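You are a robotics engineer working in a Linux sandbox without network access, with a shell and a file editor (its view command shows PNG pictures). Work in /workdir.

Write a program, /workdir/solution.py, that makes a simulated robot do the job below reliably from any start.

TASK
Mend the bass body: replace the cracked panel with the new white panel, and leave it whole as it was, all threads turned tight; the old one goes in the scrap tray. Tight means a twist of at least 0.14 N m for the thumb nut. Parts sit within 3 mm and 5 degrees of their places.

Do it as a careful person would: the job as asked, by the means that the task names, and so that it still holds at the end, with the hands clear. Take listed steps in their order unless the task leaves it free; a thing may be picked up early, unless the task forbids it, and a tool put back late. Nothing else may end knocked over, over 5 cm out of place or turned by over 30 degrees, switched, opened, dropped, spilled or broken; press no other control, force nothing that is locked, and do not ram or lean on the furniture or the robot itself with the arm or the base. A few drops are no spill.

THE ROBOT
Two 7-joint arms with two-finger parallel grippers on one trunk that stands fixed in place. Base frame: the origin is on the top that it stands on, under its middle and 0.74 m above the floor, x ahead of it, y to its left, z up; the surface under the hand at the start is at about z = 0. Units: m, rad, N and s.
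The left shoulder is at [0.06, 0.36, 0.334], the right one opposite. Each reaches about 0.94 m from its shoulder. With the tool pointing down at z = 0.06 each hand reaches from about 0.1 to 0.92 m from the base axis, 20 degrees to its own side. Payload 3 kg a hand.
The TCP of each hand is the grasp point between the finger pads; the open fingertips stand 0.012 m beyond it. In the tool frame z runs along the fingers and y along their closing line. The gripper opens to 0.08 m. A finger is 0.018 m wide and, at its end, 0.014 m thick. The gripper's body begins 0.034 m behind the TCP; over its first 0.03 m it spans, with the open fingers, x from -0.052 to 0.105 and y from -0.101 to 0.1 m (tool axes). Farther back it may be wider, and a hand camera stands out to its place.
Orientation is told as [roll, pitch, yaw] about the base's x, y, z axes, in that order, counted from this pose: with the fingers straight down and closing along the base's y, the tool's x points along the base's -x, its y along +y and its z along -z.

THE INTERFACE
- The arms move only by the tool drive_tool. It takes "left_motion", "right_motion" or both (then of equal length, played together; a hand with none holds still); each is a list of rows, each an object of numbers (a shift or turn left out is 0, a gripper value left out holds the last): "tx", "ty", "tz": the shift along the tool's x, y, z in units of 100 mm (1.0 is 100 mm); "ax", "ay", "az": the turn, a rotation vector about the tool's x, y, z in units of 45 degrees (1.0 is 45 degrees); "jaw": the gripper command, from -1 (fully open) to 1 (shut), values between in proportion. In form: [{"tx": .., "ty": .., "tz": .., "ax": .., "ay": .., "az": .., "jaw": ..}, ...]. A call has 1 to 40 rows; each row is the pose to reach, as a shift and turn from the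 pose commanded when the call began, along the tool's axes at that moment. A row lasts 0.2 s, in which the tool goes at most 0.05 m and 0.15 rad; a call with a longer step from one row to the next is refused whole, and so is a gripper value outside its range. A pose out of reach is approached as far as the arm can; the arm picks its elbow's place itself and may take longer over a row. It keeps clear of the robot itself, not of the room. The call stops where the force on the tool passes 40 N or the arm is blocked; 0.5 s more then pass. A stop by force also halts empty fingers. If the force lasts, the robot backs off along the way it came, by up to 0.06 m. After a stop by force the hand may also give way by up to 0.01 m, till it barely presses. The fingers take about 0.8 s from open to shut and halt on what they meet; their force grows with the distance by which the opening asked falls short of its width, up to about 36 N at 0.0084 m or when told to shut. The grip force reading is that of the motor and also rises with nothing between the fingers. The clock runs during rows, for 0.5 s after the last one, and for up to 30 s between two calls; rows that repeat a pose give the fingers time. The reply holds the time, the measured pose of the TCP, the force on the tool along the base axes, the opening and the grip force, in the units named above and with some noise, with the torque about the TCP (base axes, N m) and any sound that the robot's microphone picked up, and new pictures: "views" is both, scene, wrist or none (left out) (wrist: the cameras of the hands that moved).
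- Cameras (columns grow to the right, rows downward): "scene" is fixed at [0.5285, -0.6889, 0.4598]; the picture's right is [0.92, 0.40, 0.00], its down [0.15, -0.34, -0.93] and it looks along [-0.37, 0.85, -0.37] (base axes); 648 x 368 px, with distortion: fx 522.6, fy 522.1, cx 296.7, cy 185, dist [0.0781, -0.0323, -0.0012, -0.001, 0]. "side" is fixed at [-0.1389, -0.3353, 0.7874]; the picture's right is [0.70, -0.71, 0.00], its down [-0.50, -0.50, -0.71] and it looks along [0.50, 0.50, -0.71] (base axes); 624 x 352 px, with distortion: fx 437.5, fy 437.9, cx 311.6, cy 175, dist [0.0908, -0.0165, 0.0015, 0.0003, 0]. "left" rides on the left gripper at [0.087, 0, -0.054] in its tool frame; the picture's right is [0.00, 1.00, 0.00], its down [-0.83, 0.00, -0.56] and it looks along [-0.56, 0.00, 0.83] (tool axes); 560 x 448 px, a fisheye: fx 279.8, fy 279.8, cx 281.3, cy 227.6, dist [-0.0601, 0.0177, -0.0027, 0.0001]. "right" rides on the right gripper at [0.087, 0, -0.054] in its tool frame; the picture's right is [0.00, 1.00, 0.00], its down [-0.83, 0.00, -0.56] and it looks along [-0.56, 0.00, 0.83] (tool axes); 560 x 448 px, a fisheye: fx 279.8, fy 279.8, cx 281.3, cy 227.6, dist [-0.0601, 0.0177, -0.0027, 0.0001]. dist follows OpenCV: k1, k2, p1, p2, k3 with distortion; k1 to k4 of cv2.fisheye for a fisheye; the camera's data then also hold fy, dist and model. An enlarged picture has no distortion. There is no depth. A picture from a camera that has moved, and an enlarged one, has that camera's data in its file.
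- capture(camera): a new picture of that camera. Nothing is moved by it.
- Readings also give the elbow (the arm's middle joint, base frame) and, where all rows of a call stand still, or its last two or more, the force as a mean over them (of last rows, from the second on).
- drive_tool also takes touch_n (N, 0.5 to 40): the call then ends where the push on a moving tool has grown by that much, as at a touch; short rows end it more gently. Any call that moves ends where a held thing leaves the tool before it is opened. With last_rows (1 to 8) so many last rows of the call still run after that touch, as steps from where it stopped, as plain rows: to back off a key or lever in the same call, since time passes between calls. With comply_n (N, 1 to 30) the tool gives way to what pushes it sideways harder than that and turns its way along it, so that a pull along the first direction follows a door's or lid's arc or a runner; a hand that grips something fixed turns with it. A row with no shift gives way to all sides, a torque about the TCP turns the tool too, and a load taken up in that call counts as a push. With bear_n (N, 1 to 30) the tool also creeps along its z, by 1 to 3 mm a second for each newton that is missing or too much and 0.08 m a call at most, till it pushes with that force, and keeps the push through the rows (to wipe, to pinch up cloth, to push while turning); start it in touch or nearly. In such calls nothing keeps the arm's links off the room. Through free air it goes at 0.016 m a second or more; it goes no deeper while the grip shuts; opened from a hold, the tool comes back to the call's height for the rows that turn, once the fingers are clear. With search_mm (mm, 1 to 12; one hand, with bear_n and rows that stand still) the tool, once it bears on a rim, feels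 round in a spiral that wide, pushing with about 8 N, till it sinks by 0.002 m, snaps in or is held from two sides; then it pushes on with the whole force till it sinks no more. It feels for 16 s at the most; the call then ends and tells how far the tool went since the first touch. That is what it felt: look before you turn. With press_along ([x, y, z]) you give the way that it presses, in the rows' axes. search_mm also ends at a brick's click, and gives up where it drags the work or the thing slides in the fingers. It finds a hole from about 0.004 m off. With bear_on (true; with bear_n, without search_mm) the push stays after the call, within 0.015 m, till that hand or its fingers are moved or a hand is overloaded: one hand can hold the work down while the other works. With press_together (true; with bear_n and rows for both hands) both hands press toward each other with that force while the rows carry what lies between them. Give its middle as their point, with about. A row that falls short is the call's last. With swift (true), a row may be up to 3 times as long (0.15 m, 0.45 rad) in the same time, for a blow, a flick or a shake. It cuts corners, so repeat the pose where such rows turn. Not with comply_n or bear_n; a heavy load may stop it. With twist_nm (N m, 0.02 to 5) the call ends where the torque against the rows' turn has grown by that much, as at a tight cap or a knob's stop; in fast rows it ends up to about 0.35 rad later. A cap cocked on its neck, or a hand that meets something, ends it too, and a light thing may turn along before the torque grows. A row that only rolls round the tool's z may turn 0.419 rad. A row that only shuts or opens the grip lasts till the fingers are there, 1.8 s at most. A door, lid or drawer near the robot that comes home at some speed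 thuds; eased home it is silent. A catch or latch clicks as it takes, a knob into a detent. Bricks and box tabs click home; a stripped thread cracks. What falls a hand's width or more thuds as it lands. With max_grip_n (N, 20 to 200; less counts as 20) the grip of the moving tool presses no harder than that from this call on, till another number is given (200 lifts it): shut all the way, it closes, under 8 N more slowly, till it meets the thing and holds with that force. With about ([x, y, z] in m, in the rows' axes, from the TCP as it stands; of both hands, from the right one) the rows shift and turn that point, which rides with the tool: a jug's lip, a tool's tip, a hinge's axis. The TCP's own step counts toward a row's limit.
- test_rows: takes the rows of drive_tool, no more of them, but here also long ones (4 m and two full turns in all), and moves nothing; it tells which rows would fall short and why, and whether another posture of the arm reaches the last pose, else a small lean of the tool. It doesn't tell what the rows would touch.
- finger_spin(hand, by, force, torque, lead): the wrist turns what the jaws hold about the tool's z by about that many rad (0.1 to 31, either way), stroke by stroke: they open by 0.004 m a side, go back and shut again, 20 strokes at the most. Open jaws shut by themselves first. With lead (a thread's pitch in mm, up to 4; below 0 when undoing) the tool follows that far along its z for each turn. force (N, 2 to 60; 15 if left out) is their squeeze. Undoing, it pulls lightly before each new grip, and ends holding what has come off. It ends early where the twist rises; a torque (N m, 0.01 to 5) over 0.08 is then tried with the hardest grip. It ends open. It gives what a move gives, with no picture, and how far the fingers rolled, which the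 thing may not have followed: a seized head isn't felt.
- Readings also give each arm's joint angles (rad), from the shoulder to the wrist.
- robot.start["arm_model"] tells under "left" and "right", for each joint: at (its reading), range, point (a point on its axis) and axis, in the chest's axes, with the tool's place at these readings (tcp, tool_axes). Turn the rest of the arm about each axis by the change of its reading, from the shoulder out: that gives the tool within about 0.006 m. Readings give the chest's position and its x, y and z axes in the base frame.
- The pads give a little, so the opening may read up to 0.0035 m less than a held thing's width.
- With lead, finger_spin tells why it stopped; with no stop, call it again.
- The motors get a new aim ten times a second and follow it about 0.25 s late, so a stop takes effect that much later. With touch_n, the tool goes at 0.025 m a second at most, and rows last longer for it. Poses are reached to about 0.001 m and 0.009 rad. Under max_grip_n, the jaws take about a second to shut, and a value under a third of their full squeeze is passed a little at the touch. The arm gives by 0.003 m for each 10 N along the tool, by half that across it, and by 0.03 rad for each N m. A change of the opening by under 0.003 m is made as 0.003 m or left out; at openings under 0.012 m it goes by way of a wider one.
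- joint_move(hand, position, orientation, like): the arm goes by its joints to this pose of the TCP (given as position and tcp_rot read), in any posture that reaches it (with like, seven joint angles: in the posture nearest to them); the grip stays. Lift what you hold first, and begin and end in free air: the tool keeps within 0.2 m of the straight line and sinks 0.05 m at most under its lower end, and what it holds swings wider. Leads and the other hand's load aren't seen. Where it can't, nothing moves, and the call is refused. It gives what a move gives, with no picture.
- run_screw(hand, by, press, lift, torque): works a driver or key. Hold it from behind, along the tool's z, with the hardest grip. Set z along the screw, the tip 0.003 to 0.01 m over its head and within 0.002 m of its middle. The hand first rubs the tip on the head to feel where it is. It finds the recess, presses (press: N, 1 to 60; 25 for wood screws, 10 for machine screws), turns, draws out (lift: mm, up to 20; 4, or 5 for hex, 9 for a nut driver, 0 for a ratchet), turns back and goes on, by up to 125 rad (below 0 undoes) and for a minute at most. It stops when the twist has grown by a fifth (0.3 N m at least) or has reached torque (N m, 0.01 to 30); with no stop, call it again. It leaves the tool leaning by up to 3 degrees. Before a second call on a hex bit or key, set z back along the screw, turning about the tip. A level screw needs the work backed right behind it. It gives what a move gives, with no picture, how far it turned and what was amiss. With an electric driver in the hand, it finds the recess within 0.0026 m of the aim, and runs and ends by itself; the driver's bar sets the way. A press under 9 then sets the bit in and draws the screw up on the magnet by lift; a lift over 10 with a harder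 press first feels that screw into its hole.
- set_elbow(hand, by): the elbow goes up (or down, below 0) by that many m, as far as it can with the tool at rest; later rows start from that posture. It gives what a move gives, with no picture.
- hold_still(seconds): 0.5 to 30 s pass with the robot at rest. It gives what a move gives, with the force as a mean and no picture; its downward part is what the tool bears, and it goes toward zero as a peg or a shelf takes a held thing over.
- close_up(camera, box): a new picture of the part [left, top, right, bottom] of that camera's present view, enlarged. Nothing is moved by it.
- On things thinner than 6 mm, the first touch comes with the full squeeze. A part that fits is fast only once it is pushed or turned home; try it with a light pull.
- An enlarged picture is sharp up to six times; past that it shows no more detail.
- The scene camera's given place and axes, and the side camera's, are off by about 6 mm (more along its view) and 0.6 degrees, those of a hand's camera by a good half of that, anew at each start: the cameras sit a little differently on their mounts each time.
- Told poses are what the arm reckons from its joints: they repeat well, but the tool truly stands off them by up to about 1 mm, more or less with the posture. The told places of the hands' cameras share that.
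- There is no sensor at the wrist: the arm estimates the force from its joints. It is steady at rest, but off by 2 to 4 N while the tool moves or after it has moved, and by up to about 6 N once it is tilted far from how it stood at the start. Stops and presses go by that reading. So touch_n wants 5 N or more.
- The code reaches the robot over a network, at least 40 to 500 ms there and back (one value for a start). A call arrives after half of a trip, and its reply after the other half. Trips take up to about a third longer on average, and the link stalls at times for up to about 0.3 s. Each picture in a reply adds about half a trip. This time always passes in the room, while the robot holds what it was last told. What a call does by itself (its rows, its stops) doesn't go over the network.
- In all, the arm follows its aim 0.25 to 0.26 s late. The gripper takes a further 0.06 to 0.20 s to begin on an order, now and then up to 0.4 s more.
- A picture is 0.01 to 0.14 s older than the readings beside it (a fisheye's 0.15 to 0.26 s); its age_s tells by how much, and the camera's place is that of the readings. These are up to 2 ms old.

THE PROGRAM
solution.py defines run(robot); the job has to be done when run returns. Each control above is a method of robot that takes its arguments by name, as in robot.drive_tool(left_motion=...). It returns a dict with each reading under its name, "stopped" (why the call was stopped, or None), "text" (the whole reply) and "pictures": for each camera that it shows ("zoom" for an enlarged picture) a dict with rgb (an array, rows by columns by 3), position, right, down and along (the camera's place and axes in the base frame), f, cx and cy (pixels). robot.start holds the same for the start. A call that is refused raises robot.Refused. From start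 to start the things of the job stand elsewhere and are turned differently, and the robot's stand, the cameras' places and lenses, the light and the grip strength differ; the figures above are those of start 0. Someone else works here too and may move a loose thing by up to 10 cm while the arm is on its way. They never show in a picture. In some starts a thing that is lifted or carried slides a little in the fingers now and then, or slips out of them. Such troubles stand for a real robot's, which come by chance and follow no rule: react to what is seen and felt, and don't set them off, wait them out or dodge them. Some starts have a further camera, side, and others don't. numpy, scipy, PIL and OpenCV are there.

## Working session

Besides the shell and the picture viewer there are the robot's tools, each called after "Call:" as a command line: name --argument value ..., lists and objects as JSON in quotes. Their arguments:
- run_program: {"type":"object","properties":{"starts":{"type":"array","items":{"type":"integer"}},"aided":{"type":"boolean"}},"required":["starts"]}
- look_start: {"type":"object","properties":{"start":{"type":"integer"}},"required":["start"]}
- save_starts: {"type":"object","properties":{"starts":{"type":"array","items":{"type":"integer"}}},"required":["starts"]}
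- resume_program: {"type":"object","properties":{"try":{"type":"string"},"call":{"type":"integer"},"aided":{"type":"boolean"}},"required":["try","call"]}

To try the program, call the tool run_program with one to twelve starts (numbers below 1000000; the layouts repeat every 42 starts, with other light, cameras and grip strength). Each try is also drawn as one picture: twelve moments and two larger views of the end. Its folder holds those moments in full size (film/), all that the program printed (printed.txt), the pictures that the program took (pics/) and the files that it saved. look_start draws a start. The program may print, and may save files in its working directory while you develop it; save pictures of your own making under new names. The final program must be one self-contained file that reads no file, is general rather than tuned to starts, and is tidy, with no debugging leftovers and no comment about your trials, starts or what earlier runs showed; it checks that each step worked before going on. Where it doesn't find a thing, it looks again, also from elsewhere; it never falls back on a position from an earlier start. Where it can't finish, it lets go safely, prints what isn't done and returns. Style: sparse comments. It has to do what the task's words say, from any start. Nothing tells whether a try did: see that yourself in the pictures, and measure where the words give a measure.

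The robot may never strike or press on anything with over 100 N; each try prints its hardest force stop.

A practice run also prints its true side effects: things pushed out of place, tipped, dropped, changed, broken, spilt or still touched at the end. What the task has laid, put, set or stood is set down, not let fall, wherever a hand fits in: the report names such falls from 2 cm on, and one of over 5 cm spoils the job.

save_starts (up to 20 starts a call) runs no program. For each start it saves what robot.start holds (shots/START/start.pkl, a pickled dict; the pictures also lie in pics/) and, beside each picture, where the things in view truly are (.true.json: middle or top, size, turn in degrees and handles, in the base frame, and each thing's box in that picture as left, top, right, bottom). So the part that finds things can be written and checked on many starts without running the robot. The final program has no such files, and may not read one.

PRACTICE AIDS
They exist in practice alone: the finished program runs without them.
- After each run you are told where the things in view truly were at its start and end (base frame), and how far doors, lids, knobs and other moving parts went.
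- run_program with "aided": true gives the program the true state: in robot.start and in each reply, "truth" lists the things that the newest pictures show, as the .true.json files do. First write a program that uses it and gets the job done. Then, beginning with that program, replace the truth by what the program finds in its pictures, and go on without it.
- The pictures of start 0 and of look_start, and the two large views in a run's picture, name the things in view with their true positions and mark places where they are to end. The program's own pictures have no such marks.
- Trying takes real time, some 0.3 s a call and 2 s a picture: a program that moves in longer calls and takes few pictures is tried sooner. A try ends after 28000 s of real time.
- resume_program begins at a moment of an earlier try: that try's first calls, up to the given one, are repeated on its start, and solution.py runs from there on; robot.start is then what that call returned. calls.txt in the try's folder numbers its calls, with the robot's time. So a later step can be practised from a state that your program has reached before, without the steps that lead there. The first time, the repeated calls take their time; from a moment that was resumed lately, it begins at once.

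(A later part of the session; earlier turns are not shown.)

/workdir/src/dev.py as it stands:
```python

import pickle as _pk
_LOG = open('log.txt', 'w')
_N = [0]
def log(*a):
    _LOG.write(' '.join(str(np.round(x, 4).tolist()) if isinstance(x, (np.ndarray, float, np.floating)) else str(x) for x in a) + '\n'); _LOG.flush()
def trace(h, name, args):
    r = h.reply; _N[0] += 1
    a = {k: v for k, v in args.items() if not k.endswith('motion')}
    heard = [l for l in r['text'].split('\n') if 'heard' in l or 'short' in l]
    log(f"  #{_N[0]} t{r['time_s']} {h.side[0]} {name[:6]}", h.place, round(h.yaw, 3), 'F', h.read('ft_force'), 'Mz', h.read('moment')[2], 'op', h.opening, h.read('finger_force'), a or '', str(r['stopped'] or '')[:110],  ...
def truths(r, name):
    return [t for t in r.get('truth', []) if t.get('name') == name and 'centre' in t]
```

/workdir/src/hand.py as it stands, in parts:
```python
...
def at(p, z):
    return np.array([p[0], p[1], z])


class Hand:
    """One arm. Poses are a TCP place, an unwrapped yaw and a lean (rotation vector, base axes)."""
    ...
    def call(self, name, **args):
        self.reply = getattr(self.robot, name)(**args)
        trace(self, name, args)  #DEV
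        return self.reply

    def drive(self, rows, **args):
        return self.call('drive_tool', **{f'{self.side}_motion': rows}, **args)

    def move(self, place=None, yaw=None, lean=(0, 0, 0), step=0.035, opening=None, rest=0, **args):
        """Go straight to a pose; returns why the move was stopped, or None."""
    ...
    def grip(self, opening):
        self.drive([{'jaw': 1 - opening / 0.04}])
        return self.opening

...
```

Call:
run_program --starts '[3,6,11,13,19,29,38,40,36,33,8,16]' --aided true

```text
start 3: the program ran to its end; ended at 160 s after 102 calls; force stops 0; side effects: none; picture: runs/018_start3/film.png
truly, at the start (base frame, m): white panel middle [0.273, 0.275, 0.012], turned -90.0 degrees; thumb nut middle [0.304, 0.059, 0.056], turned -90.0 degrees; dome knob middle [0.304, 0.059, 0.071], turned -90.0 degrees; thumb nut middle [0.304, 0.011, 0.056], turned -90.0 degrees; dome knob middle [0.304, 0.011, 0.071], turned -90.0 degrees; thumb nut middle [0.304, -0.037, 0.056], turned -90.0 degrees; dome knob middle [0.304, -0.037, 0.071], turned -90.0 degrees; switch tip middle [0.304, -0.085, 0.067], turned -90.0 degrees; cracked panel middle [0.304, -0.013, 0.048], turned -90.0 degrees; scrap tray top [0.401, 0.322, 0.004], turned -104.0 degrees; leaflet middle [0.618, 0.371, 0.133], turned -89.0 degrees; scrap tray middle [0.401, 0.322, 0.013], turned -104.0 degrees; bass body middle [0.399, -0.09, 0.038], turned -90.0 degrees
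truly, at the end (base frame, m): white panel middle [0.4, 0.322, 0.008], turned -104.0 degrees; thumb nut middle [0.304, 0.059, 0.056], turned -90.0 degrees; dome knob middle [0.304, 0.059, 0.071], turned -90.0 degrees; thumb nut middle [0.304, 0.011, 0.056], turned -90.0 degrees; dome knob middle [0.304, 0.011, 0.071], turned -90.0 degrees; thumb nut middle [0.304, -0.037, 0.056], turned -90.0 degrees; dome knob middle [0.304, -0.037, 0.071], turned -90.0 degrees; switch tip middle [0.304, -0.085, 0.067], turned -90.0 degrees; cracked panel middle [0.304, -0.013, 0.048], turned -90.0 degrees; scrap tray top [0.401, 0.322, 0.004], turned -104.0 degrees; scrap tray middle [0.401, 0.322, 0.013], turned -104.0 degrees; leaflet middle [0.618, 0.371, 0.133], turned -89.0 degrees; bass body middle [0.399, -0.09, 0.038], turned -90.0 degrees

start 6: the program ran to its end; ended at 156 s after 99 calls; force stops 0; side effects: none; picture: runs/018_start6/film.png
truly, at the start (base frame, m): white panel middle [0.273, 0.275, 0.012], turned -90.0 degrees; thumb nut middle [0.304, 0.059, 0.056], turned -90.0 degrees; dome knob middle [0.304, 0.059, 0.071], turned -90.0 degrees; thumb nut middle [0.304, 0.011, 0.056], turned -90.0 degrees; dome knob middle [0.304, 0.011, 0.071], turned -90.0 degrees; thumb nut middle [0.304, -0.037, 0.056], turned -90.0 degrees; dome knob middle [0.304, -0.037, 0.071], turned -90.0 degrees; switch tip middle [0.304, -0.085, 0.067], turned -90.0 degrees; cracked panel middle [0.304, -0.013, 0.048], turned -90.0 degrees; scrap tray top [0.395, 0.333, 0.004], turned -74.0 degrees; leaflet middle [0.627, 0.36, 0.133], turned -90.0 degrees; bass body middle [0.399, -0.09, 0.038], turned -90.0 degrees; scrap tray middle [0.395, 0.333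, 0.013], turned -74.0 degrees
truly, at the end (base frame, m): white panel middle [0.329, 0.304, 0.004], turned -74.0 degrees; thumb nut middle [0.304, 0.059, 0.056], turned -90.0 degrees; dome knob middle [0.304, 0.059, 0.071], turned -90.0 degrees; thumb nut middle [0.304, 0.011, 0.056], turned -90.0 degrees; dome knob middle [0.304, 0.011, 0.071], turned -91.0 degrees; thumb nut middle [0.304, -0.037, 0.056], turned -90.0 degrees; dome knob middle [0.304, -0.037, 0.071], turned -90.0 degrees; switch tip middle [0.304, -0.085, 0.067], turned -90.0 degrees; cracked panel middle [0.304, -0.013, 0.048], turned -90.0 degrees; scrap tray top [0.396, 0.333, 0.004], turned -74.0 degrees; scrap tray middle [0.396, 0.333, 0.013], turned -74.0 degrees; leaflet middle [0.627, 0.36, 0.133], turned -90.0 degrees; bass body middle [0.399, -0.09, 0.038], turned -90.0 degrees

start 11: the program crashed; ended at 150 s after 99 calls; force stops 0; side effects: none; picture: runs/018_start11/film.png
truly, at the start (base frame, m): white panel middle [0.223, 0.275, 0.012], turned -90.0 degrees; thumb nut middle [0.254, 0.059, 0.056], turned -90.0 degrees; dome knob middle [0.254, 0.059, 0.071], turned -90.0 degrees; thumb nut middle [0.254, 0.011, 0.056], turned -90.0 degrees; dome knob middle [0.254, 0.011, 0.071], turned -90.0 degrees; thumb nut middle [0.254, -0.037, 0.056], turned -90.0 degrees; dome knob middle [0.254, -0.037, 0.071], turned -90.0 degrees; switch tip middle [0.254, -0.085, 0.067], turned -90.0 degrees; cracked panel middle [0.254, -0.013, 0.048], turned -90.0 degrees; scrap tray top [0.314, 0.284, 0.004], turned -89.0 degrees; leaflet middle [0.561, 0.361, 0.133], turned -90.0 degrees; scrap tray middle [0.314, 0.284, 0.013], turned -89.0 degrees; bass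 body middle [0.349, -0.09, 0.038], turned -90.0 degrees
truly, at the end (base frame, m): white panel middle [0.223, 0.275, 0.012], turned -90.0 degrees; thumb nut middle [0.254, 0.059, 0.056], turned -90.0 degrees; dome knob middle [0.254, 0.059, 0.071], turned -90.0 degrees; thumb nut middle [0.254, 0.011, 0.056], turned -90.0 degrees; dome knob middle [0.254, 0.011, 0.071], turned -90.0 degrees; thumb nut middle [0.254, -0.037, 0.056], turned -90.0 degrees; dome knob middle [0.254, -0.037, 0.071], turned -90.0 degrees; switch tip middle [0.254, -0.085, 0.066], turned -90.0 degrees; cracked panel middle [0.254, -0.013, 0.048], turned -90.0 degrees; scrap tray top [0.314, 0.284, 0.004], turned -89.0 degrees; scrap tray middle [0.314, 0.284, 0.013], turned -89.0 degrees; leaflet middle [0.561, 0.361, 0.133], turned -90.0 degrees; bass body middle [0.349, -0.09, 0.038], turned -90.0 degrees
Traceback (most recent call last):
  File "solution.py", line 206, in run
    R.move(at(g, 0.014), step=0.003, touch_n=5)
    ~~~~~~^^^^^^^^^^^^^^^^^^^^^^^^^^^^^^^^^^^^^
  File "solution.py", line 87, in move
    stopped = self.drive(rows, **extra)['stopped']
              ~~~~~~~~~~^^^^^^^^^^^^^^^
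  File "solution.py", line 62, in drive
    return self.call('drive_tool', **{f'{self.side}_motion': rows}, **args)
           ~~~~~~~~~^^^^^^^^^^^^^^^^^^^^^^^^^^^^^^^^^^^^^^^^^^^^^^^^^^^^^^^
  File "solution.py", line 57, in call
    self.reply = getattr(self.robot, name)(**args)
                 ~~~~~~~~~~~~~~~~~~~~~~~~~^^^^^^^^
Refused: row 1 steps farther than a row can; nothing moved

start 13: the program ran to its end; ended at 179 s after 100 calls; force stops 0; side effects: none; picture: runs/018_start13/film.png
truly, at the start (base frame, m): white panel middle [0.173, 0.175, 0.012], turned -90.0 degrees; thumb nut middle [0.204, -0.041, 0.056], turned -90.0 degrees; dome knob middle [0.204, -0.041, 0.071], turned -90.0 degrees; thumb nut middle [0.204, -0.089, 0.056], turned -90.0 degrees; dome knob middle [0.204, -0.089, 0.071], turned -90.0 degrees; thumb nut middle [0.204, -0.137, 0.056], turned -90.0 degrees; dome knob middle [0.204, -0.137, 0.071], turned -90.0 degrees; switch tip middle [0.204, -0.185, 0.067], turned -90.0 degrees; cracked panel middle [0.204, -0.113, 0.048], turned -90.0 degrees; scrap tray top [0.285, 0.228, 0.004], turned -91.0 degrees; leaflet middle [0.501, 0.266, 0.133], turned -87.0 degrees; bass body middle [0.299, -0.19, 0.038], turned -90.0 degrees; scrap tray middle [0.285, 0.228, 0.013], turned -91.0 degrees
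truly, at the end (base frame, m): white panel middle [0.285, 0.228, 0.008], turned -91.0 degrees; thumb nut middle [0.203, -0.04, 0.056], turned -90.0 degrees; dome knob middle [0.203, -0.04, 0.071], turned -90.0 degrees; thumb nut middle [0.203, -0.088, 0.056], turned -90.0 degrees; dome knob middle [0.203, -0.088, 0.071], turned -90.0 degrees; thumb nut middle [0.203, -0.136, 0.056], turned -90.0 degrees; dome knob middle [0.203, -0.136, 0.071], turned -90.0 degrees; switch tip middle [0.203, -0.184, 0.066], turned -90.0 degrees; cracked panel middle [0.203, -0.112, 0.048], turned -90.0 degrees; scrap tray top [0.285, 0.228, 0.004], turned -91.0 degrees; scrap tray middle [0.285, 0.228, 0.013], turned -91.0 degrees; leaflet middle [0.501, 0.266, 0.133], turned -87.0 degrees

start 19: the program ran to its end; ended at 164 s after 102 calls; force stops 1, the hardest at 47 N; side effects: none; picture: runs/018_start19/film.png
truly, at the start (base frame, m): white panel middle [0.173, 0.175, 0.012], turned -90.0 degrees; thumb nut middle [0.204, -0.041, 0.056], turned -90.0 degrees; dome knob middle [0.204, -0.041, 0.071], turned -90.0 degrees; thumb nut middle [0.204, -0.089, 0.056], turned -90.0 degrees; dome knob middle [0.204, -0.089, 0.071], turned -90.0 degrees; thumb nut middle [0.204, -0.137, 0.056], turned -90.0 degrees; dome knob middle [0.204, -0.137, 0.071], turned -90.0 degrees; switch tip middle [0.204, -0.185, 0.067], turned -90.0 degrees; cracked panel middle [0.204, -0.113, 0.048], turned -90.0 degrees; scrap tray top [0.265, 0.2, 0.004], turned -90.0 degrees; leaflet middle [0.52, 0.263, 0.133], turned -93.0 degrees; bass body middle [0.299, -0.19, 0.038], turned -90.0 degrees; scrap tray middle [0.265, 0.2, 0.013], turned -90.0 degrees
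truly, at the end (base frame, m): white panel middle [0.173, 0.175, 0.012], turned -90.0 degrees; thumb nut middle [0.204, -0.041, 0.056], turned -90.0 degrees; dome knob middle [0.204, -0.041, 0.071], turned -90.0 degrees; thumb nut middle [0.204, -0.089, 0.056], turned -90.0 degrees; dome knob middle [0.204, -0.089, 0.071], turned -90.0 degrees; thumb nut middle [0.204, -0.137, 0.056], turned -90.0 degrees; dome knob middle [0.204, -0.137, 0.071], turned -90.0 degrees; switch tip middle [0.204, -0.185, 0.066], turned -90.0 degrees; cracked panel middle [0.204, -0.113, 0.048], turned -90.0 degrees; scrap tray top [0.249, 0.202, 0.004], turned -90.0 degrees; scrap tray middle [0.249, 0.202, 0.013], turned -90.0 degrees; leaflet middle [0.52, 0.263, 0.133], turned -93.0 degrees; bass body middle [0.299, -0.19, 0.038], turned -90.0 degrees

start 29: the program ran to its end; ended at 161 s after 103 calls; force stops 0; side effects: none; picture: runs/018_start29/film.png
truly, at the start (base frame, m): white panel middle [0.172, 0.241, 0.012], turned -96.0 degrees; thumb nut middle [0.204, 0.009, 0.056], turned -90.0 degrees; dome knob middle [0.204, 0.009, 0.071], turned -90.0 degrees; thumb nut middle [0.204, -0.039, 0.056], turned -90.0 degrees; dome knob middle [0.204, -0.039, 0.071], turned -90.0 degrees; thumb nut middle [0.204, -0.087, 0.056], turned -90.0 degrees; dome knob middle [0.204, -0.087, 0.071], turned -90.0 degrees; switch tip middle [0.204, -0.135, 0.067], turned -90.0 degrees; cracked panel middle [0.204, -0.063, 0.048], turned -90.0 degrees; scrap tray top [0.323, 0.256, 0.004], turned -98.0 degrees; leaflet middle [0.514, 0.306, 0.133], turned -92.0 degrees; bass body middle [0.299, -0.14, 0.038], turned -90.0 degrees; scrap tray middle [0.323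, 0.256, 0.013], turned -98.0 degrees
truly, at the end (base frame, m): white panel middle [0.172, 0.241, 0.012], turned -96.0 degrees; thumb nut middle [0.204, 0.01, 0.056], turned -90.0 degrees; dome knob middle [0.204, 0.01, 0.071], turned -90.0 degrees; thumb nut middle [0.204, -0.038, 0.056], turned -90.0 degrees; dome knob middle [0.204, -0.038, 0.071], turned -90.0 degrees; thumb nut middle [0.204, -0.086, 0.056], turned -90.0 degrees; dome knob middle [0.204, -0.086, 0.071], turned -90.0 degrees; switch tip middle [0.204, -0.134, 0.066], turned -90.0 degrees; cracked panel middle [0.204, -0.062, 0.048], turned -90.0 degrees; scrap tray top [0.32, 0.258, 0.004], turned -97.0 degrees; scrap tray middle [0.32, 0.258, 0.013], turned -97.0 degrees; leaflet middle [0.514, 0.306, 0.133], turned -92.0 degrees; bass body middle [0.299, -0.139, 0.038], turned -90.0 degrees

start 38: the program ran to its end; ended at 177 s after 105 calls; force stops 0; side effects: none; picture: runs/018_start38/film.png
truly, at the start (base frame, m): white panel middle [0.173, 0.225, 0.012], turned -90.0 degrees; thumb nut middle [0.204, 0.009, 0.056], turned -90.0 degrees; dome knob middle [0.204, 0.009, 0.071], turned -90.0 degrees; thumb nut middle [0.204, -0.039, 0.056], turned -90.0 degrees; dome knob middle [0.204, -0.039, 0.071], turned -90.0 degrees; thumb nut middle [0.204, -0.087, 0.056], turned -90.0 degrees; dome knob middle [0.204, -0.087, 0.071], turned -90.0 degrees; switch tip middle [0.204, -0.135, 0.067], turned -90.0 degrees; cracked panel middle [0.204, -0.063, 0.048], turned -90.0 degrees; scrap tray top [0.341, 0.241, 0.004], turned -93.0 degrees; leaflet middle [0.516, 0.311, 0.133], turned -89.0 degrees; scrap tray middle [0.341, 0.241, 0.013], turned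 -93.0 degrees; bass body middle [0.299, -0.14, 0.038], turned -90.0 degrees
truly, at the end (base frame, m): white panel middle [0.341, 0.242, 0.008], turned -93.0 degrees; thumb nut middle [0.204, 0.009, 0.056], turned -90.0 degrees; dome knob middle [0.204, 0.009, 0.071], turned -90.0 degrees; thumb nut middle [0.204, -0.039, 0.056], turned -90.0 degrees; dome knob middle [0.204, -0.039, 0.071], turned -90.0 degrees; thumb nut middle [0.204, -0.087, 0.056], turned -90.0 degrees; dome knob middle [0.204, -0.087, 0.071], turned -90.0 degrees; switch tip middle [0.204, -0.135, 0.066], turned -90.0 degrees; cracked panel middle [0.204, -0.063, 0.048], turned -90.0 degrees; scrap tray top [0.341, 0.241, 0.004], turned -93.0 degrees; scrap tray middle [0.341, 0.241, 0.013], turned -93.0 degrees; leaflet middle [0.516, 0.311, 0.133], turned -89.0 degrees; bass body middle [0.299, -0.14, 0.038], turned -90.0 degrees

start 40: the program crashed; ended at 161 s after 105 calls; force stops 0; side effects: none; picture: runs/018_start40/film.png
truly, at the start (base frame, m): white panel middle [0.223, 0.275, 0.012], turned -90.0 degrees; thumb nut middle [0.254, 0.059, 0.056], turned -90.0 degrees; dome knob middle [0.254, 0.059, 0.071], turned -90.0 degrees; thumb nut middle [0.254, 0.011, 0.056], turned -90.0 degrees; dome knob middle [0.254, 0.011, 0.071], turned -90.0 degrees; thumb nut middle [0.254, -0.037, 0.056], turned -90.0 degrees; dome knob middle [0.254, -0.037, 0.071], turned -90.0 degrees; switch tip middle [0.254, -0.085, 0.067], turned -90.0 degrees; cracked panel middle [0.254, -0.013, 0.048], turned -90.0 degrees; scrap tray top [0.36, 0.332, 0.004], turned -97.0 degrees; leaflet middle [0.566, 0.361, 0.133], turned -93.0 degrees; scrap tray middle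 [0.36, 0.332, 0.013], turned -97.0 degrees; bass body middle [0.349, -0.09, 0.038], turned -90.0 degrees
truly, at the end (base frame, m): white panel middle [0.223, 0.275, 0.012], turned -90.0 degrees; thumb nut middle [0.254, 0.059, 0.056], turned -90.0 degrees; dome knob middle [0.254, 0.059, 0.071], turned -90.0 degrees; thumb nut middle [0.254, 0.011, 0.056], turned -90.0 degrees; dome knob middle [0.254, 0.011, 0.071], turned -90.0 degrees; thumb nut middle [0.254, -0.037, 0.056], turned -90.0 degrees; dome knob middle [0.254, -0.037, 0.071], turned -90.0 degrees; switch tip middle [0.254, -0.085, 0.066], turned -90.0 degrees; cracked panel middle [0.254, -0.013, 0.048], turned -90.0 degrees; scrap tray top [0.36, 0.332, 0.004], turned -97.0 degrees; scrap tray middle [0.36, 0.332, 0.013], turned -97.0 degrees; leaflet middle [0.566, 0.361, 0.133], turned -93.0 degrees; bass body middle [0.349, -0.09, 0.038], turned -90.0 degrees
Traceback (most recent call last):
  File "solution.py", line 206, in run
    R.move(at(g, 0.014), step=0.003, touch_n=5)
    ~~~~~~^^^^^^^^^^^^^^^^^^^^^^^^^^^^^^^^^^^^^
  File "solution.py", line 87, in move
    stopped = self.drive(rows, **extra)['stopped']
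              ~~~~~~~~~~^^^^^^^^^^^^^^^
  File "solution.py", line 62, in drive
    return self.call('drive_tool', **{f'{self.side}_motion': rows}, **args)
           ~~~~~~~~~^^^^^^^^^^^^^^^^^^^^^^^^^^^^^^^^^^^^^^^^^^^^^^^^^^^^^^^
  File "solution.py", line 57, in call
    self.reply = getattr(self.robot, name)(**args)
                 ~~~~~~~~~~~~~~~~~~~~~~~~~^^^^^^^^
Refused: row 1 steps farther than a row can; nothing moved

start 36: the program ran to its end; ended at 181 s after 100 calls; force stops 0; side effects: none; picture: runs/018_start36/film.png
truly, at the start (base frame, m): white panel middle [0.223, 0.175, 0.012], turned -90.0 degrees; thumb nut middle [0.254, -0.041, 0.056], turned -90.0 degrees; dome knob middle [0.254, -0.041, 0.071], turned -90.0 degrees; thumb nut middle [0.254, -0.089, 0.056], turned -90.0 degrees; dome knob middle [0.254, -0.089, 0.071], turned -90.0 degrees; thumb nut middle [0.254, -0.137, 0.056], turned -90.0 degrees; dome knob middle [0.254, -0.137, 0.071], turned -90.0 degrees; switch tip middle [0.254, -0.185, 0.067], turned -90.0 degrees; cracked panel middle [0.254, -0.113, 0.048], turned -90.0 degrees; scrap tray top [0.347, 0.205, 0.004], turned -92.0 degrees; leaflet middle [0.536, 0.26, 0.133], turned -87.0 degrees; bass body middle [0.349, -0.19, 0.038], turned -90.0 degrees; scrap tray middle [0.347, 0.205, 0.013], turned -92.0 degrees
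truly, at the end (base frame, m): white panel middle [0.344, 0.206, 0.008], turned -92.0 degrees; thumb nut middle [0.254, -0.041, 0.056], turned -90.0 degrees; dome knob middle [0.254, -0.041, 0.071], turned -90.0 degrees; thumb nut middle [0.254, -0.089, 0.056], turned -90.0 degrees; dome knob middle [0.254, -0.089, 0.071], turned -90.0 degrees; thumb nut middle [0.254, -0.137, 0.056], turned -90.0 degrees; dome knob middle [0.254, -0.137, 0.071], turned -90.0 degrees; switch tip middle [0.254, -0.185, 0.066], turned -90.0 degrees; cracked panel middle [0.254, -0.113, 0.048], turned -90.0 degrees; scrap tray top [0.347, 0.205, 0.004], turned -92.0 degrees; scrap tray middle [0.347, 0.205, 0.013], turned -92.0 degrees; leaflet middle [0.536, 0.26, 0.133], turned -87.0 degrees; bass body middle [0.349, -0.19, 0.038], turned -90.0 degrees

start 33: the program ran to its end; ended at 169 s after 101 calls; force stops 0; side effects: none; picture: runs/018_start33/film.png
truly, at the start (base frame, m): white panel middle [0.273, 0.175, 0.012], turned -90.0 degrees; thumb nut middle [0.304, -0.041, 0.056], turned -90.0 degrees; dome knob middle [0.304, -0.041, 0.071], turned -90.0 degrees; thumb nut middle [0.304, -0.089, 0.056], turned -90.0 degrees; dome knob middle [0.304, -0.089, 0.071], turned -90.0 degrees; thumb nut middle [0.304, -0.137, 0.056], turned -90.0 degrees; dome knob middle [0.304, -0.137, 0.071], turned -90.0 degrees; switch tip middle [0.304, -0.185, 0.067], turned -90.0 degrees; cracked panel middle [0.304, -0.113, 0.048], turned -90.0 degrees; scrap tray top [0.418, 0.216, 0.004], turned -83.0 degrees; leaflet middle [0.607, 0.26, 0.133], turned -89.0 degrees; scrap tray middle [0.418, 0.216, 0.013], turned -83.0 degrees; bass body middle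 [0.399, -0.19, 0.038], turned -90.0 degrees
truly, at the end (base frame, m): white panel middle [0.42, 0.216, 0.008], turned -83.0 degrees; thumb nut middle [0.304, -0.041, 0.056], turned -90.0 degrees; dome knob middle [0.304, -0.041, 0.071], turned -90.0 degrees; thumb nut middle [0.304, -0.089, 0.056], turned -90.0 degrees; dome knob middle [0.304, -0.089, 0.071], turned -90.0 degrees; thumb nut middle [0.304, -0.137, 0.056], turned -90.0 degrees; dome knob middle [0.304, -0.137, 0.071], turned -90.0 degrees; switch tip middle [0.304, -0.185, 0.066], turned -90.0 degrees; cracked panel middle [0.304, -0.113, 0.048], turned -90.0 degrees; scrap tray top [0.418, 0.216, 0.004], turned -83.0 degrees; scrap tray middle [0.418, 0.216, 0.013], turned -83.0 degrees; leaflet middle [0.607, 0.26, 0.133], turned -89.0 degrees; bass body middle [0.399, -0.19, 0.038], turned -90.0 degrees

start 8: the program ran to its end; ended at 164 s after 102 calls; force stops 0; side effects: none; picture: runs/018_start8/film.png
truly, at the start (base frame, m): white panel middle [0.223, 0.175, 0.012], turned -90.0 degrees; thumb nut middle [0.254, -0.041, 0.056], turned -90.0 degrees; dome knob middle [0.254, -0.041, 0.071], turned -90.0 degrees; thumb nut middle [0.254, -0.089, 0.056], turned -90.0 degrees; dome knob middle [0.254, -0.089, 0.071], turned -90.0 degrees; thumb nut middle [0.254, -0.137, 0.056], turned -90.0 degrees; dome knob middle [0.254, -0.137, 0.071], turned -90.0 degrees; switch tip middle [0.254, -0.185, 0.067], turned -90.0 degrees; cracked panel middle [0.254, -0.113, 0.048], turned -90.0 degrees; scrap tray top [0.365, 0.216, 0.004], turned -108.0 degrees; leaflet middle [0.577, 0.26, 0.133], turned -90.0 degrees; scrap tray middle [0.365, 0.216, 0.013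], turned -108.0 degrees; bass body middle [0.349, -0.19, 0.038], turned -90.0 degrees
truly, at the end (base frame, m): white panel middle [0.365, 0.216, 0.008], turned -108.0 degrees; thumb nut middle [0.254, -0.041, 0.056], turned -90.0 degrees; dome knob middle [0.254, -0.041, 0.071], turned -90.0 degrees; thumb nut middle [0.254, -0.089, 0.056], turned -90.0 degrees; dome knob middle [0.254, -0.089, 0.071], turned -90.0 degrees; thumb nut middle [0.254, -0.137, 0.056], turned -90.0 degrees; dome knob middle [0.254, -0.137, 0.072], turned -83.0 degrees; switch tip middle [0.254, -0.185, 0.066], turned -90.0 degrees; cracked panel middle [0.254, -0.113, 0.048], turned -90.0 degrees; scrap tray top [0.365, 0.216, 0.004], turned -108.0 degrees; scrap tray middle [0.365, 0.216, 0.013], turned -108.0 degrees; leaflet middle [0.577, 0.26, 0.133], turned -90.0 degrees; bass body middle [0.349, -0.19, 0.038], turned -90.0 degrees

start 16: the program ran to its end; ended at 160 s after 100 calls; force stops 0; side effects: none; picture: runs/018_start16/film.png
truly, at the start (base frame, m): white panel middle [0.173, 0.175, 0.012], turned -90.0 degrees; thumb nut middle [0.204, -0.041, 0.056], turned -90.0 degrees; dome knob middle [0.204, -0.041, 0.071], turned -90.0 degrees; thumb nut middle [0.204, -0.089, 0.056], turned -90.0 degrees; dome knob middle [0.204, -0.089, 0.071], turned -90.0 degrees; thumb nut middle [0.204, -0.137, 0.056], turned -90.0 degrees; dome knob middle [0.204, -0.137, 0.071], turned -90.0 degrees; switch tip middle [0.204, -0.185, 0.067], turned -90.0 degrees; cracked panel middle [0.204, -0.113, 0.048], turned -90.0 degrees; scrap tray top [0.306, 0.216, 0.004], turned -99.0 degrees; leaflet middle [0.504, 0.254, 0.133], turned -93.0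 degrees; bass body middle [0.299, -0.19, 0.038], turned -90.0 degrees; scrap tray middle [0.306, 0.216, 0.013], turned -99.0 degrees
truly, at the end (base frame, m): white panel middle [0.309, 0.216, 0.008], turned -99.0 degrees; thumb nut middle [0.204, -0.041, 0.056], turned -90.0 degrees; dome knob middle [0.204, -0.041, 0.071], turned -90.0 degrees; thumb nut middle [0.204, -0.089, 0.056], turned -90.0 degrees; dome knob middle [0.204, -0.089, 0.071], turned -90.0 degrees; thumb nut middle [0.204, -0.137, 0.056], turned -90.0 degrees; dome knob middle [0.204, -0.137, 0.071], turned -90.0 degrees; switch tip middle [0.204, -0.185, 0.066], turned -90.0 degrees; cracked panel middle [0.204, -0.113, 0.048], turned -90.0 degrees; scrap tray top [0.306, 0.216, 0.004], turned -99.0 degrees; scrap tray middle [0.306, 0.216, 0.013], turned -99.0 degrees; leaflet middle [0.504, 0.254, 0.133], turned -93.0 degrees; bass body middle [0.299, -0.19, 0.038], turned -90.0 degrees
```

```bash
cd /workdir; cat > dev/sl.py <<'E'
import sys,re,glob,numpy as np
for f in sorted(glob.glob(f'/workdir/runs/{sys.argv[1]}_start*/log.txt')):
    ref=None; out=[]
    for l in open(f):
        m=re.match(r'SEE (\d+) (\w+) (\w+ \w+) (\[.*?\]) (\S+) (\S+) rel (\[.*?\]) (\S+)',l)
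        if not m: continue
        n,tag,name,c,yaw,tilt,rel,op=m.groups(); rel=np.array(eval(rel))
        if tag=='grip': ref=rel
        elif tag in('lift','carry','down') and ref is not None:
            if np.abs(rel-ref).max()>1.4 or float(tilt)>2: out.append(f'{n} {tag} {name} d{(rel-ref).round(1).tolist()} yaw {yaw} tilt {tilt} op {op}')
        elif tag in('parked','fitted','laid') and float(tilt)>2: out.append(f'{n} {tag} {name} {c} tilt {tilt}')
    print(f.split('/')[-2],*out,sep='\n   ')
E
python3 dev/sl.py 018; for s in 11 19 29 6; do echo == $s; sed -n '/^OFF/,$p' runs/018_start$s/log.txt | cut -c1-260 | sed 's/ Mz [^ ]*//' | head -16; done
```

```text
018_start11
   96 carry white panel d[0.0, 1.5, -1.1] yaw -90.0 tilt 0 op 0.0
018_start13
   29 carry dome knob d[-0.3, 0.3, -1.7] yaw -90.0 tilt 0 op 0.0195
018_start16
018_start19
   97 lift white panel d[-2.7, -1.4, 26.4] yaw -90.0 tilt 0 op 0.0
   98 carry white panel d[24.5, 75.3, 26.6] yaw -90.0 tilt 0 op 0.0
018_start29
   99 carry white panel d[43.5, 136.4, -66.6] yaw -96.0 tilt 0 op 0.0
018_start3
018_start33
018_start36
018_start38
018_start40
   102 carry white panel d[0.5, 1.5, -1.1] yaw -90.0 tilt 0 op 0.0
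018_start6
   71 carry dome knob d[0.3, -0.8, 1.5] yaw -90.0 tilt 0 op 0.0195
   73 down dome knob d[0.2, -0.5, 2.2] yaw -90.0 tilt 0 op 0.0195
   95 carry white panel d[9.3, 69.9, 46.6] yaw -74.0 tilt 0 op 0.0
018_start8
== 11
OFF 0
  #88 t142.3 r drive_ [0.2226, 0.2758, 0.1209] 1.569 F [0.6, -0.1, 1.2] op 0.058 0.1 {'views': 'wrist'}  
SEE 88 hover white panel [0.223, 0.275, 0.012] -90.0 0 rel [0.8, -0.6, 108.9] 0.058
  #89 t143.1 r drive_ [0.2225, 0.2758, 0.1177] 1.569 F [1.8, 0.6, 0.4] op 0.058 0.1 {'views': 'wrist'}  ["right hand out of reach, approached as far as the arm can: row 1 (row 1: the arm would meet the robot's body; short by 0.021 m and 0.0 rad)"]
SEE 89 low white panel [0.223, 0.275, 0.012] -90.0 0 rel [0.8, -0.7, 105.7] 0.058
  #90 t143.9 r drive_ [0.2225, 0.2758, 0.1179] 1.569 F [1.8, 0.7, 0.2] op 0.058 0.0   ["right hand out of reach, approached as far as the arm can: row 1 (row 1: the arm would meet the robot's body; short by 0.012 m and 0.0 rad)"]
  #91 t144.7 r drive_ [0.2225, 0.2758, 0.1178] 1.569 F [1.7, 1.0, 0.4] op 0.058 0.0   ["right hand out of reach, approached as far as the arm can: row 1 (row 1: the arm would meet the robot's body; short by 0.024 m and 0.0 rad)"]
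  #92 t145.5 r drive_ [0.2225, 0.2758, 0.1178] 1.569 F [1.8, 0.8, 0.3] op 0.058 0.1   ["right hand out of reach, approached as far as the arm can: row 1 (row 1: the arm would meet the robot's body; short by 0.024 m and 0.0 rad)"]
  #93 t146.8 r drive_ [0.2224, 0.2758, 0.1182] 1.569 F [1.8, 0.5, 0.3] op 0.0 25.2   
SEE 94 grip white panel [0.223, 0.275, 0.012] -90.0 0 rel [1.3, -0.5, 106.2] 0.0
  #95 t147.7 r drive_ [0.2224, 0.2758, 0.1181] 1.569 F [1.8, 0.4, 0.1] op 0.0 25.2 {'views': 'wrist'}  ["right hand out of reach, approached as far as the arm can: row 1 (row 1: the arm would meet the robot's body; short by 0.01 m and 0.0 rad)"]
SEE 95 lift white panel [0.223, 0.275, 0.012] -90.0 0 rel [1.3, -0.5, 106.1] 0.0
SEE 95  scrap tray [0.314, 0.284, 0.013] -89.0 0 rel [-7.8, -91.5, 105.2] 0.0
  #96 t148.6 r drive_ [0.2239, 0.2758, 0.1171] 1.569 F [1.7, -0.4, 0.6] op 0.0 25.1 {'views': 'wrist'}  ["right hand out of reach, approached as far as the arm can: row 1 (row 1: the arm would meet the robot's body; short by 0.026 m and 0.0 rad)"]
SEE 96 carry white panel [0.223, 0.275, 0.012] -90.0 0 rel [1.3, 1.0, 105.1] 0.0
SEE 96  scrap tray [0.314, 0.284, 0.013] -89.0 0 rel [-7.8, -90.0, 104.2] 0.0
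== 19
OFF 0.048
  #91 t147.7 r drive_ [0.1733, 0.2231, 0.1194] 1.569 F [0.8, -1.0, -0.7] op 0.058 0.1 {'views': 'wrist'}  
SEE 91 hover white panel [0.173, 0.175, 0.012] -90.0 0 rel [48.3, 0.8, 107.3] 0.058
  #92 t149.2 r drive_ [0.1733, 0.223, 0.0501] 1.569 F [0.9, -2.2, -0.5] op 0.058 0.1 {'views': 'wrist'}  
SEE 92 low white panel [0.173, 0.175, 0.012] -90.0 0 rel [47.9, 0.0, 38.2] 0.058
  #93 t150.6 r drive_ [0.1737, 0.2249, 0.0344] 1.564 F [-1.7, -10.2, 26.6] op 0.0579 0.1   
  #94 t151.6 r drive_ [0.174, 0.2252, 0.0359] 1.562 F [0.0, -2.9, 5.5] op 0.058 0.0  stopped in row 2 (right hand): the force on the tool passed its limit at 47 N (the readings are from after the 
  #95 t153.0 r drive_ [0.1738, 0.225, 0.0343] 1.569 F [-0.2, -2.1, -0.5] op 0.0 28.5   
SEE 96 grip white panel [0.173, 0.175, 0.012] -90.0 0 rel [50.3, 1.1, 21.7] 0.0
  #97 t154.7 r drive_ [0.1727, 0.2228, 0.0599] 1.569 F [-0.2, -0.6, -0.4] op 0.0 27.7 {'views': 'wrist'}  
SEE 97 lift white panel [0.173, 0.175, 0.012] -90.0 0 rel [47.6, -0.3, 48.1] 0.0
SEE 97  scrap tray [0.249, 0.202, 0.013] -90.0 0 rel [20.5, -76.2, 47.1] 0.0
  #98 t156.4 r drive_ [0.2495, 0.2496, 0.0604] 1.569 F [-0.3, -1.1, 0.1] op 0.0 28.7 {'views': 'wrist'}  
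SEE 98 carry white panel [0.173, 0.175, 0.012] -90.0 0 rel [74.8, 76.4, 48.3] 0.0
SEE 98  scrap tray [0.249, 0.202, 0.013] -90.0 0 rel [47.7, 0.4, 47.3] 0.0
  #99 t157.2 r drive_ [0.2483, 0.2504, 0.0501] 1.569 F [-0.2, -1.2, 0.6] op 0.0 28.2   
== 29
OFF 0
  #91 t146.1 r drive_ [0.1821, 0.2344, 0.1333] 1.47 F [2.0, 0.5, 0.5] op 0.058 0.0 {'views': 'wrist'}  ['right hand out of reach, approached as far as the arm can: row 8 (row 8: the arm would meet the other arm; short by 0.018 m and 0.0 rad)']
SEE 91 hover white panel [0.172, 0.241, 0.012] -96.0 0 rel [-6.9, 10.6, 121.2] 0.058
  #92 t146.9 r drive_ [0.1823, 0.2343, 0.127] 1.472 F [1.6, 0.9, 0.1] op 0.058 0.2 {'views': 'wrist'}  ['right hand out of reach, approached as far as the arm can: row 1 (row 1: the arm would meet the other arm; short by 0.022 m and 0.0 rad)']
SEE 92 low white panel [0.172, 0.241, 0.012] -96.0 0 rel [-6.9, 10.8, 114.9] 0.058
  #93 t147.7 r drive_ [0.1823, 0.2343, 0.1271] 1.472 F [1.6, 0.7, 0.3] op 0.058 0.0   ['right hand out of reach, approached as far as the arm can: row 1 (row 1: the arm would meet the other arm; short by 0.012 m and 0.0 rad)']
  #94 t148.5 r drive_ [0.1823, 0.2343, 0.1271] 1.472 F [1.6, 0.6, 0.2] op 0.058 0.1   ['right hand out of reach, approached as far as the arm can: row 1 (row 1: the arm would meet the other arm; short by 0.026 m and 0.0 rad)']
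  #95 t149.3 r drive_ [0.1823, 0.2343, 0.1271] 1.472 F [1.6, 0.7, 0.2] op 0.058 0.0   ['right hand out of reach, approached as far as the arm can: row 1 (row 1: the arm would meet the other arm; short by 0.026 m and 0.0 rad)']
  #96 t150.7 r drive_ [0.1823, 0.2343, 0.127] 1.472 F [1.5, 0.6, 0.1] op 0.0 33.1   
SEE 97 grip white panel [0.172, 0.241, 0.012] -96.0 0 rel [-6.9, 10.8, 114.9] 0.0
  #98 t151.6 r drive_ [0.1823, 0.2343, 0.127] 1.472 F [1.8, 0.9, 0.1] op 0.0 33.1 {'views': 'wrist'}  ['right hand out of reach, approached as far as the arm can: row 1 (row 1: the arm would meet the other arm; short by 0.01 m and 0.0 rad)']
SEE 98 lift white panel [0.172, 0.241, 0.012] -96.0 0 rel [-6.9, 10.8, 114.9] 0.0
SEE 98  scrap tray [0.323, 0.256, 0.013] -98.0 0 rel [-36.7, -138.0, 113.5] 0.0
  #99 t153.6 r drive_ [0.3228, 0.2565, 0.0605] 1.431 F [1.5, -0.4, 0.6] op 0.0 33.5 {'views': 'wrist'}  
SEE 99 carry white panel [0.172, 0.241, 0.012] -96.0 0 rel [36.6, 147.2, 48.3] 0.0
SEE 99  scrap tray [0.323, 0.256, 0.013] -98.0 0 rel [0.7, -0.3, 47.5] 0.0
== 6
OFF 0
  #89 t141.3 r drive_ [0.2734, 0.2748, 0.1193] 1.571 F [0.5, -0.2, -0.7] op 0.0579 0.1 {'views': 'wrist'}  
SEE 89 hover white panel [0.273, 0.275, 0.012] -90.0 0 rel [-0.2, 0.7, 107.3] 0.0579
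  #90 t142.7 r drive_ [0.2732, 0.2751, 0.0504] 1.571 F [1.1, -1.6, 0.7] op 0.0579 0.1 {'views': 'wrist'}  
SEE 90 low white panel [0.273, 0.275, 0.012] -90.0 0 rel [0.1, 0.3, 38.4] 0.0579
  #91 t144.1 r drive_ [0.2727, 0.2747, 0.0219] 1.571 F [-0.5, -1.6, -0.5] op 0.0579 0.1   
  #92 t145.6 r drive_ [0.2727, 0.2747, 0.022] 1.571 F [-0.4, -1.6, -0.4] op 0.0413 43.4   
SEE 93 grip white panel [0.272, 0.275, 0.012] -90.0 0 rel [-0.3, 0.7, 10.0] 0.0413
  #94 t147.4 r drive_ [0.273, 0.2755, 0.0601] 1.571 F [-0.1, 0.8, -3.1] op 0.0413 44.1 {'views': 'wrist'}  
SEE 94 lift white panel [0.273, 0.276, 0.05] -90.0 0 rel [-0.6, -0.0, 10.1] 0.0413
SEE 94  scrap tray [0.395, 0.333, 0.013] -74.0 0 rel [-57.7, -122.1, 46.6] 0.0413
  #95 t148.9 r drive_ [0.3946, 0.3322, 0.0603] 1.851 F [2.1, -0.9, -0.8] op 0.0 32.6 {'views': 'wrist'} stopped in row 5 (right hand): the held thing left the tool; the commanded pose is now the measured one 
SEE 95 carry white panel [0.329, 0.304, 0.004] -74.0 0 rel [9.0, 70.6, 56.6] 0.0
SEE 95  scrap tray [0.395, 0.333, 0.013] -74.0 0 rel [-0.7, -0.8, 47.3] 0.0
  #96 t149.7 r drive_ [0.3948, 0.3324, 0.05] 1.851 F [0.8, -0.4, 0.1] op 0.0 32.9   
  #97 t153.1 r drive_ [0.3955, 0.3334, 0.0164] 1.851 F [0.0, 0.6, 0.8] op 0.0 33.2 {'touch_n': 5} stopped in row 13 (right hand): the force on the tool changed by as much as was asked; the commanded pose now  
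```

```bash
cd /workdir; grep -E "SEE.*(grip|lift|carry|down|fitted|hover) dome" runs/018_start8/log.txt | sed -n '26,30p' | cut -c1-150;  grep -B3 -A3 -E "SEE.*down dome knob \[0.25[0-9]*, -0.13" runs/018_start8/log.txt | cut -c1-330; echo; grep -E "SEE (6[5-9]|7[0-5]) .*dome" runs/018_start6/log.txt; for s in 3 6 11 13 19 29 38 40 36 33 8 16; do echo -n "$s: "; grep -c snap runs/018_start$s/log.txt | tr '\n' ' '; grep -E "SEE.*grip" runs/018_start$s/log.txt | head -1 | awk '{print $NF}' | tr '\n' ' '; grep -E "op 0.01[29]" runs/018_start$s/log.txt | head -1 | sed 's/.*op//' | cut -c1-14; done
```

```text
SEE 65 down dome knob [0.254, -0.089, 0.071] -90.0 0 rel [-0.2, -0.1, 4.7] 0.0195
SEE 67 fitted dome knob [0.254, -0.089, 0.071] -90.0 0 rel [-0.1, -0.4, 54.0] 0.0325
SEE 68 hover dome knob [0.439, -0.108, 0.053] -90.0 0 rel [-0.6, -0.1, 62.7] 0.0356
SEE 71 grip dome knob [0.439, -0.108, 0.053] -90.0 0 rel [0.2, 0.4, 3.7] 0.0195
SEE 72 lift dome knob [0.439, -0.108, 0.096] -90.0 0 rel [-0.3, -0.4, 4.0] 0.0195
SEE 73  cracked panel [0.254, -0.113, 0.048] -90.0 0 rel [24.4, 0.1, 51.5] 0.0195
  #74 t110.8 l drive_ [0.254, -0.1375, 0.0908] -1.569 F [0.2, -1.7, -0.2] Mz 0.05 op 0.0195 43.1   
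  #75 t113.7 l drive_ [0.254, -0.1376, 0.0757] -1.569 F [-3.1, 8.0, 18.6] Mz 0.1 op 0.0195 42.3 {'touch_n': 24, 'views': 'wrist'}  
SEE 75 down dome knob [0.254, -0.137, 0.072] -90.0 0 rel [0.6, -0.0, 3.7] 0.0195
  #76 t115.9 l drive_ [0.2539, -0.1376, 0.0759] -1.569 F [-1.5, 1.2, 0.4] Mz 0.09 op 0.0335 0.2   
  #77 t117.3 l drive_ [0.2536, -0.1364, 0.1169] -1.569 F [-0.7, -0.5, -0.4] Mz 0.06 op 0.0335 0.0 {'views': 'wrist'}  
SEE 77 fitted dome knob [0.254, -0.137, 0.072] -83.0 0 rel [-0.6, 0.4, 44.9] 0.0335

SEE 65 hover dome knob [0.489, -0.008, 0.053] -90.0 0 rel [-0.9, -0.1, 61.7] 0.0355
SEE 69 grip dome knob [0.489, -0.008, 0.053] -90.0 0 rel [0.2, 0.2, 5.6] 0.0195
SEE 70 lift dome knob [0.489, -0.007, 0.093] -90.0 1 rel [0.2, -0.2, 5.6] 0.0195
SEE 71 carry dome knob [0.303, -0.037, 0.092] -90.0 0 rel [0.5, -0.6, 7.1] 0.0195
SEE 73 down dome knob [0.304, -0.037, 0.071] -90.0 0 rel [0.4, -0.3, 7.8] 0.0195
SEE 75 fitted dome knob [0.304, -0.037, 0.071] -90.0 0 rel [-0.4, -0.2, 54.4] 0.0334
3: 4 0.0129  0.0129 43.1  
6: 4 0.0128  0.0128 43.9  
11: 4 0.013  0.0128 33.5 {
13: 4 0.0129  0.0129 38.3  
19: 4 0.0129  0.0129 39.1  
29: 4 0.0128  0.0128 42.9  
38: 4 0.0129  0.0129 38.3  
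40: 4 0.0131  0.0198 32.0  
36: 4 0.0129  0.0129 32.1  
33: 4 0.0127  0.0127 38.6  
8: 3 0.013  0.0195 43.6  
16: 4 0.0129  0.0129 39.4  
```

```bash
cd /workdir; cat > src/t1.py <<'E'

def run(robot):
    L = Hand(robot, 'left')
    def txt():
        log('TXT', [l for l in L.reply['text'].split('\n') if not l.startswith(('left_', 'right_', 'chest', 'time_s', 'truth'))], [(t['centre'], t['yaw']) for t in truths(L.reply, 'dome knob') if abs(t['centre'][1] + .137) < .01])
    L.move(at(L.place, 0.0675), step=0.002, touch_n=24, views='wrist'); txt()
    L.call('hold_still', seconds=1); txt()
    L.grip(0.033); txt()
    L.call('hold_still', seconds=1); txt()
    L.drive([{'tz': 0.0}] * 2, views='wrist'); txt()
    L.drive([{'tz': -0.1}] * 2, views='wrist'); txt()
    L.move(at(L.place, 0.0757), rest=1); L.grip(0)
    L.move(at(L.place, 0.06), step=0.002, touch_n=24, views='wrist'); txt()
    L.call('hold_still', seconds=1); txt()
    L.drive([{'tz': 0.0}] * 2); txt()
    L.grip(0.033); txt()
    L.drive([{'tz': -0.1}] * 2, views='wrist'); txt()
    r = robot.test_rows(left_motion=[{'tz': -0.3, 'ty': 1.0}, {'tx': -4.0, 'ty': -1.0}, {'tx': 8.0}]); log({k: v for k, v in r.items() if k != 'pictures'})
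E
cat src/hand.py src/dev.py src/t1.py > solution.py; sed -n '72,76p' runs/018_start8/calls.txt
```

```text
72 107.5 s drive_tool
73 109.7 s drive_tool
74 110.8 s drive_tool
75 113.7 s drive_tool
76 115.9 s drive_tool
```

Call:
resume_program --try "runs/018_start8" --call 74 --aided true

```text
start 8: the program ran to its end; ended at 129 s after 14 calls; force stops 0; side effects: none; picture: runs/019_start8/film.png
truly, at the start (base frame, m): white panel middle [0.223, 0.175, 0.012], turned -90.0 degrees; thumb nut middle [0.254, -0.041, 0.056], turned -90.0 degrees; dome knob middle [0.254, -0.041, 0.071], turned -90.0 degrees; thumb nut middle [0.254, -0.089, 0.056], turned -90.0 degrees; dome knob middle [0.254, -0.089, 0.071], turned -90.0 degrees; thumb nut middle [0.254, -0.137, 0.056], turned -90.0 degrees; dome knob middle [0.254, -0.137, 0.071], turned -90.0 degrees; switch tip middle [0.254, -0.185, 0.067], turned -90.0 degrees; cracked panel middle [0.254, -0.113, 0.048], turned -90.0 degrees; scrap tray top [0.365, 0.216, 0.004], turned -108.0 degrees; leaflet middle [0.577, 0.26, 0.133], turned -90.0 degrees; scrap tray middle [0.365, 0.216, 0.013], turned -108.0 degrees; bass body middle [0.349, -0.19, 0.038], turned -90.0 degrees
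truly, at the end (base frame, m): white panel middle [0.223, 0.175, 0.012], turned -90.0 degrees; thumb nut middle [0.254, -0.041, 0.056], turned -90.0 degrees; dome knob middle [0.254, -0.041, 0.071], turned -90.0 degrees; thumb nut middle [0.254, -0.089, 0.056], turned -90.0 degrees; dome knob middle [0.254, -0.089, 0.071], turned -90.0 degrees; thumb nut middle [0.254, -0.137, 0.056], turned -90.0 degrees; dome knob middle [0.254, -0.137, 0.071], turned -88.0 degrees; switch tip middle [0.439, -0.152, 0.054], turned -90.0 degrees; cracked panel middle [0.254, -0.113, 0.048], turned -90.0 degrees; scrap tray top [0.365, 0.216, 0.004], turned -108.0 degrees; bass body middle [0.349, -0.19, 0.038], turned -90.0 degrees; scrap tray middle [0.365, 0.216, 0.013], turned -108.0 degrees; patch plug middle [0.291, -0.621, 0.007], turned 132.0 degrees; patch plug middle [0.249, -0.621, 0.007], turned 8.0 degrees; power plug middle [0.207, -0.628, 0.006], turned 8.0 degrees
```

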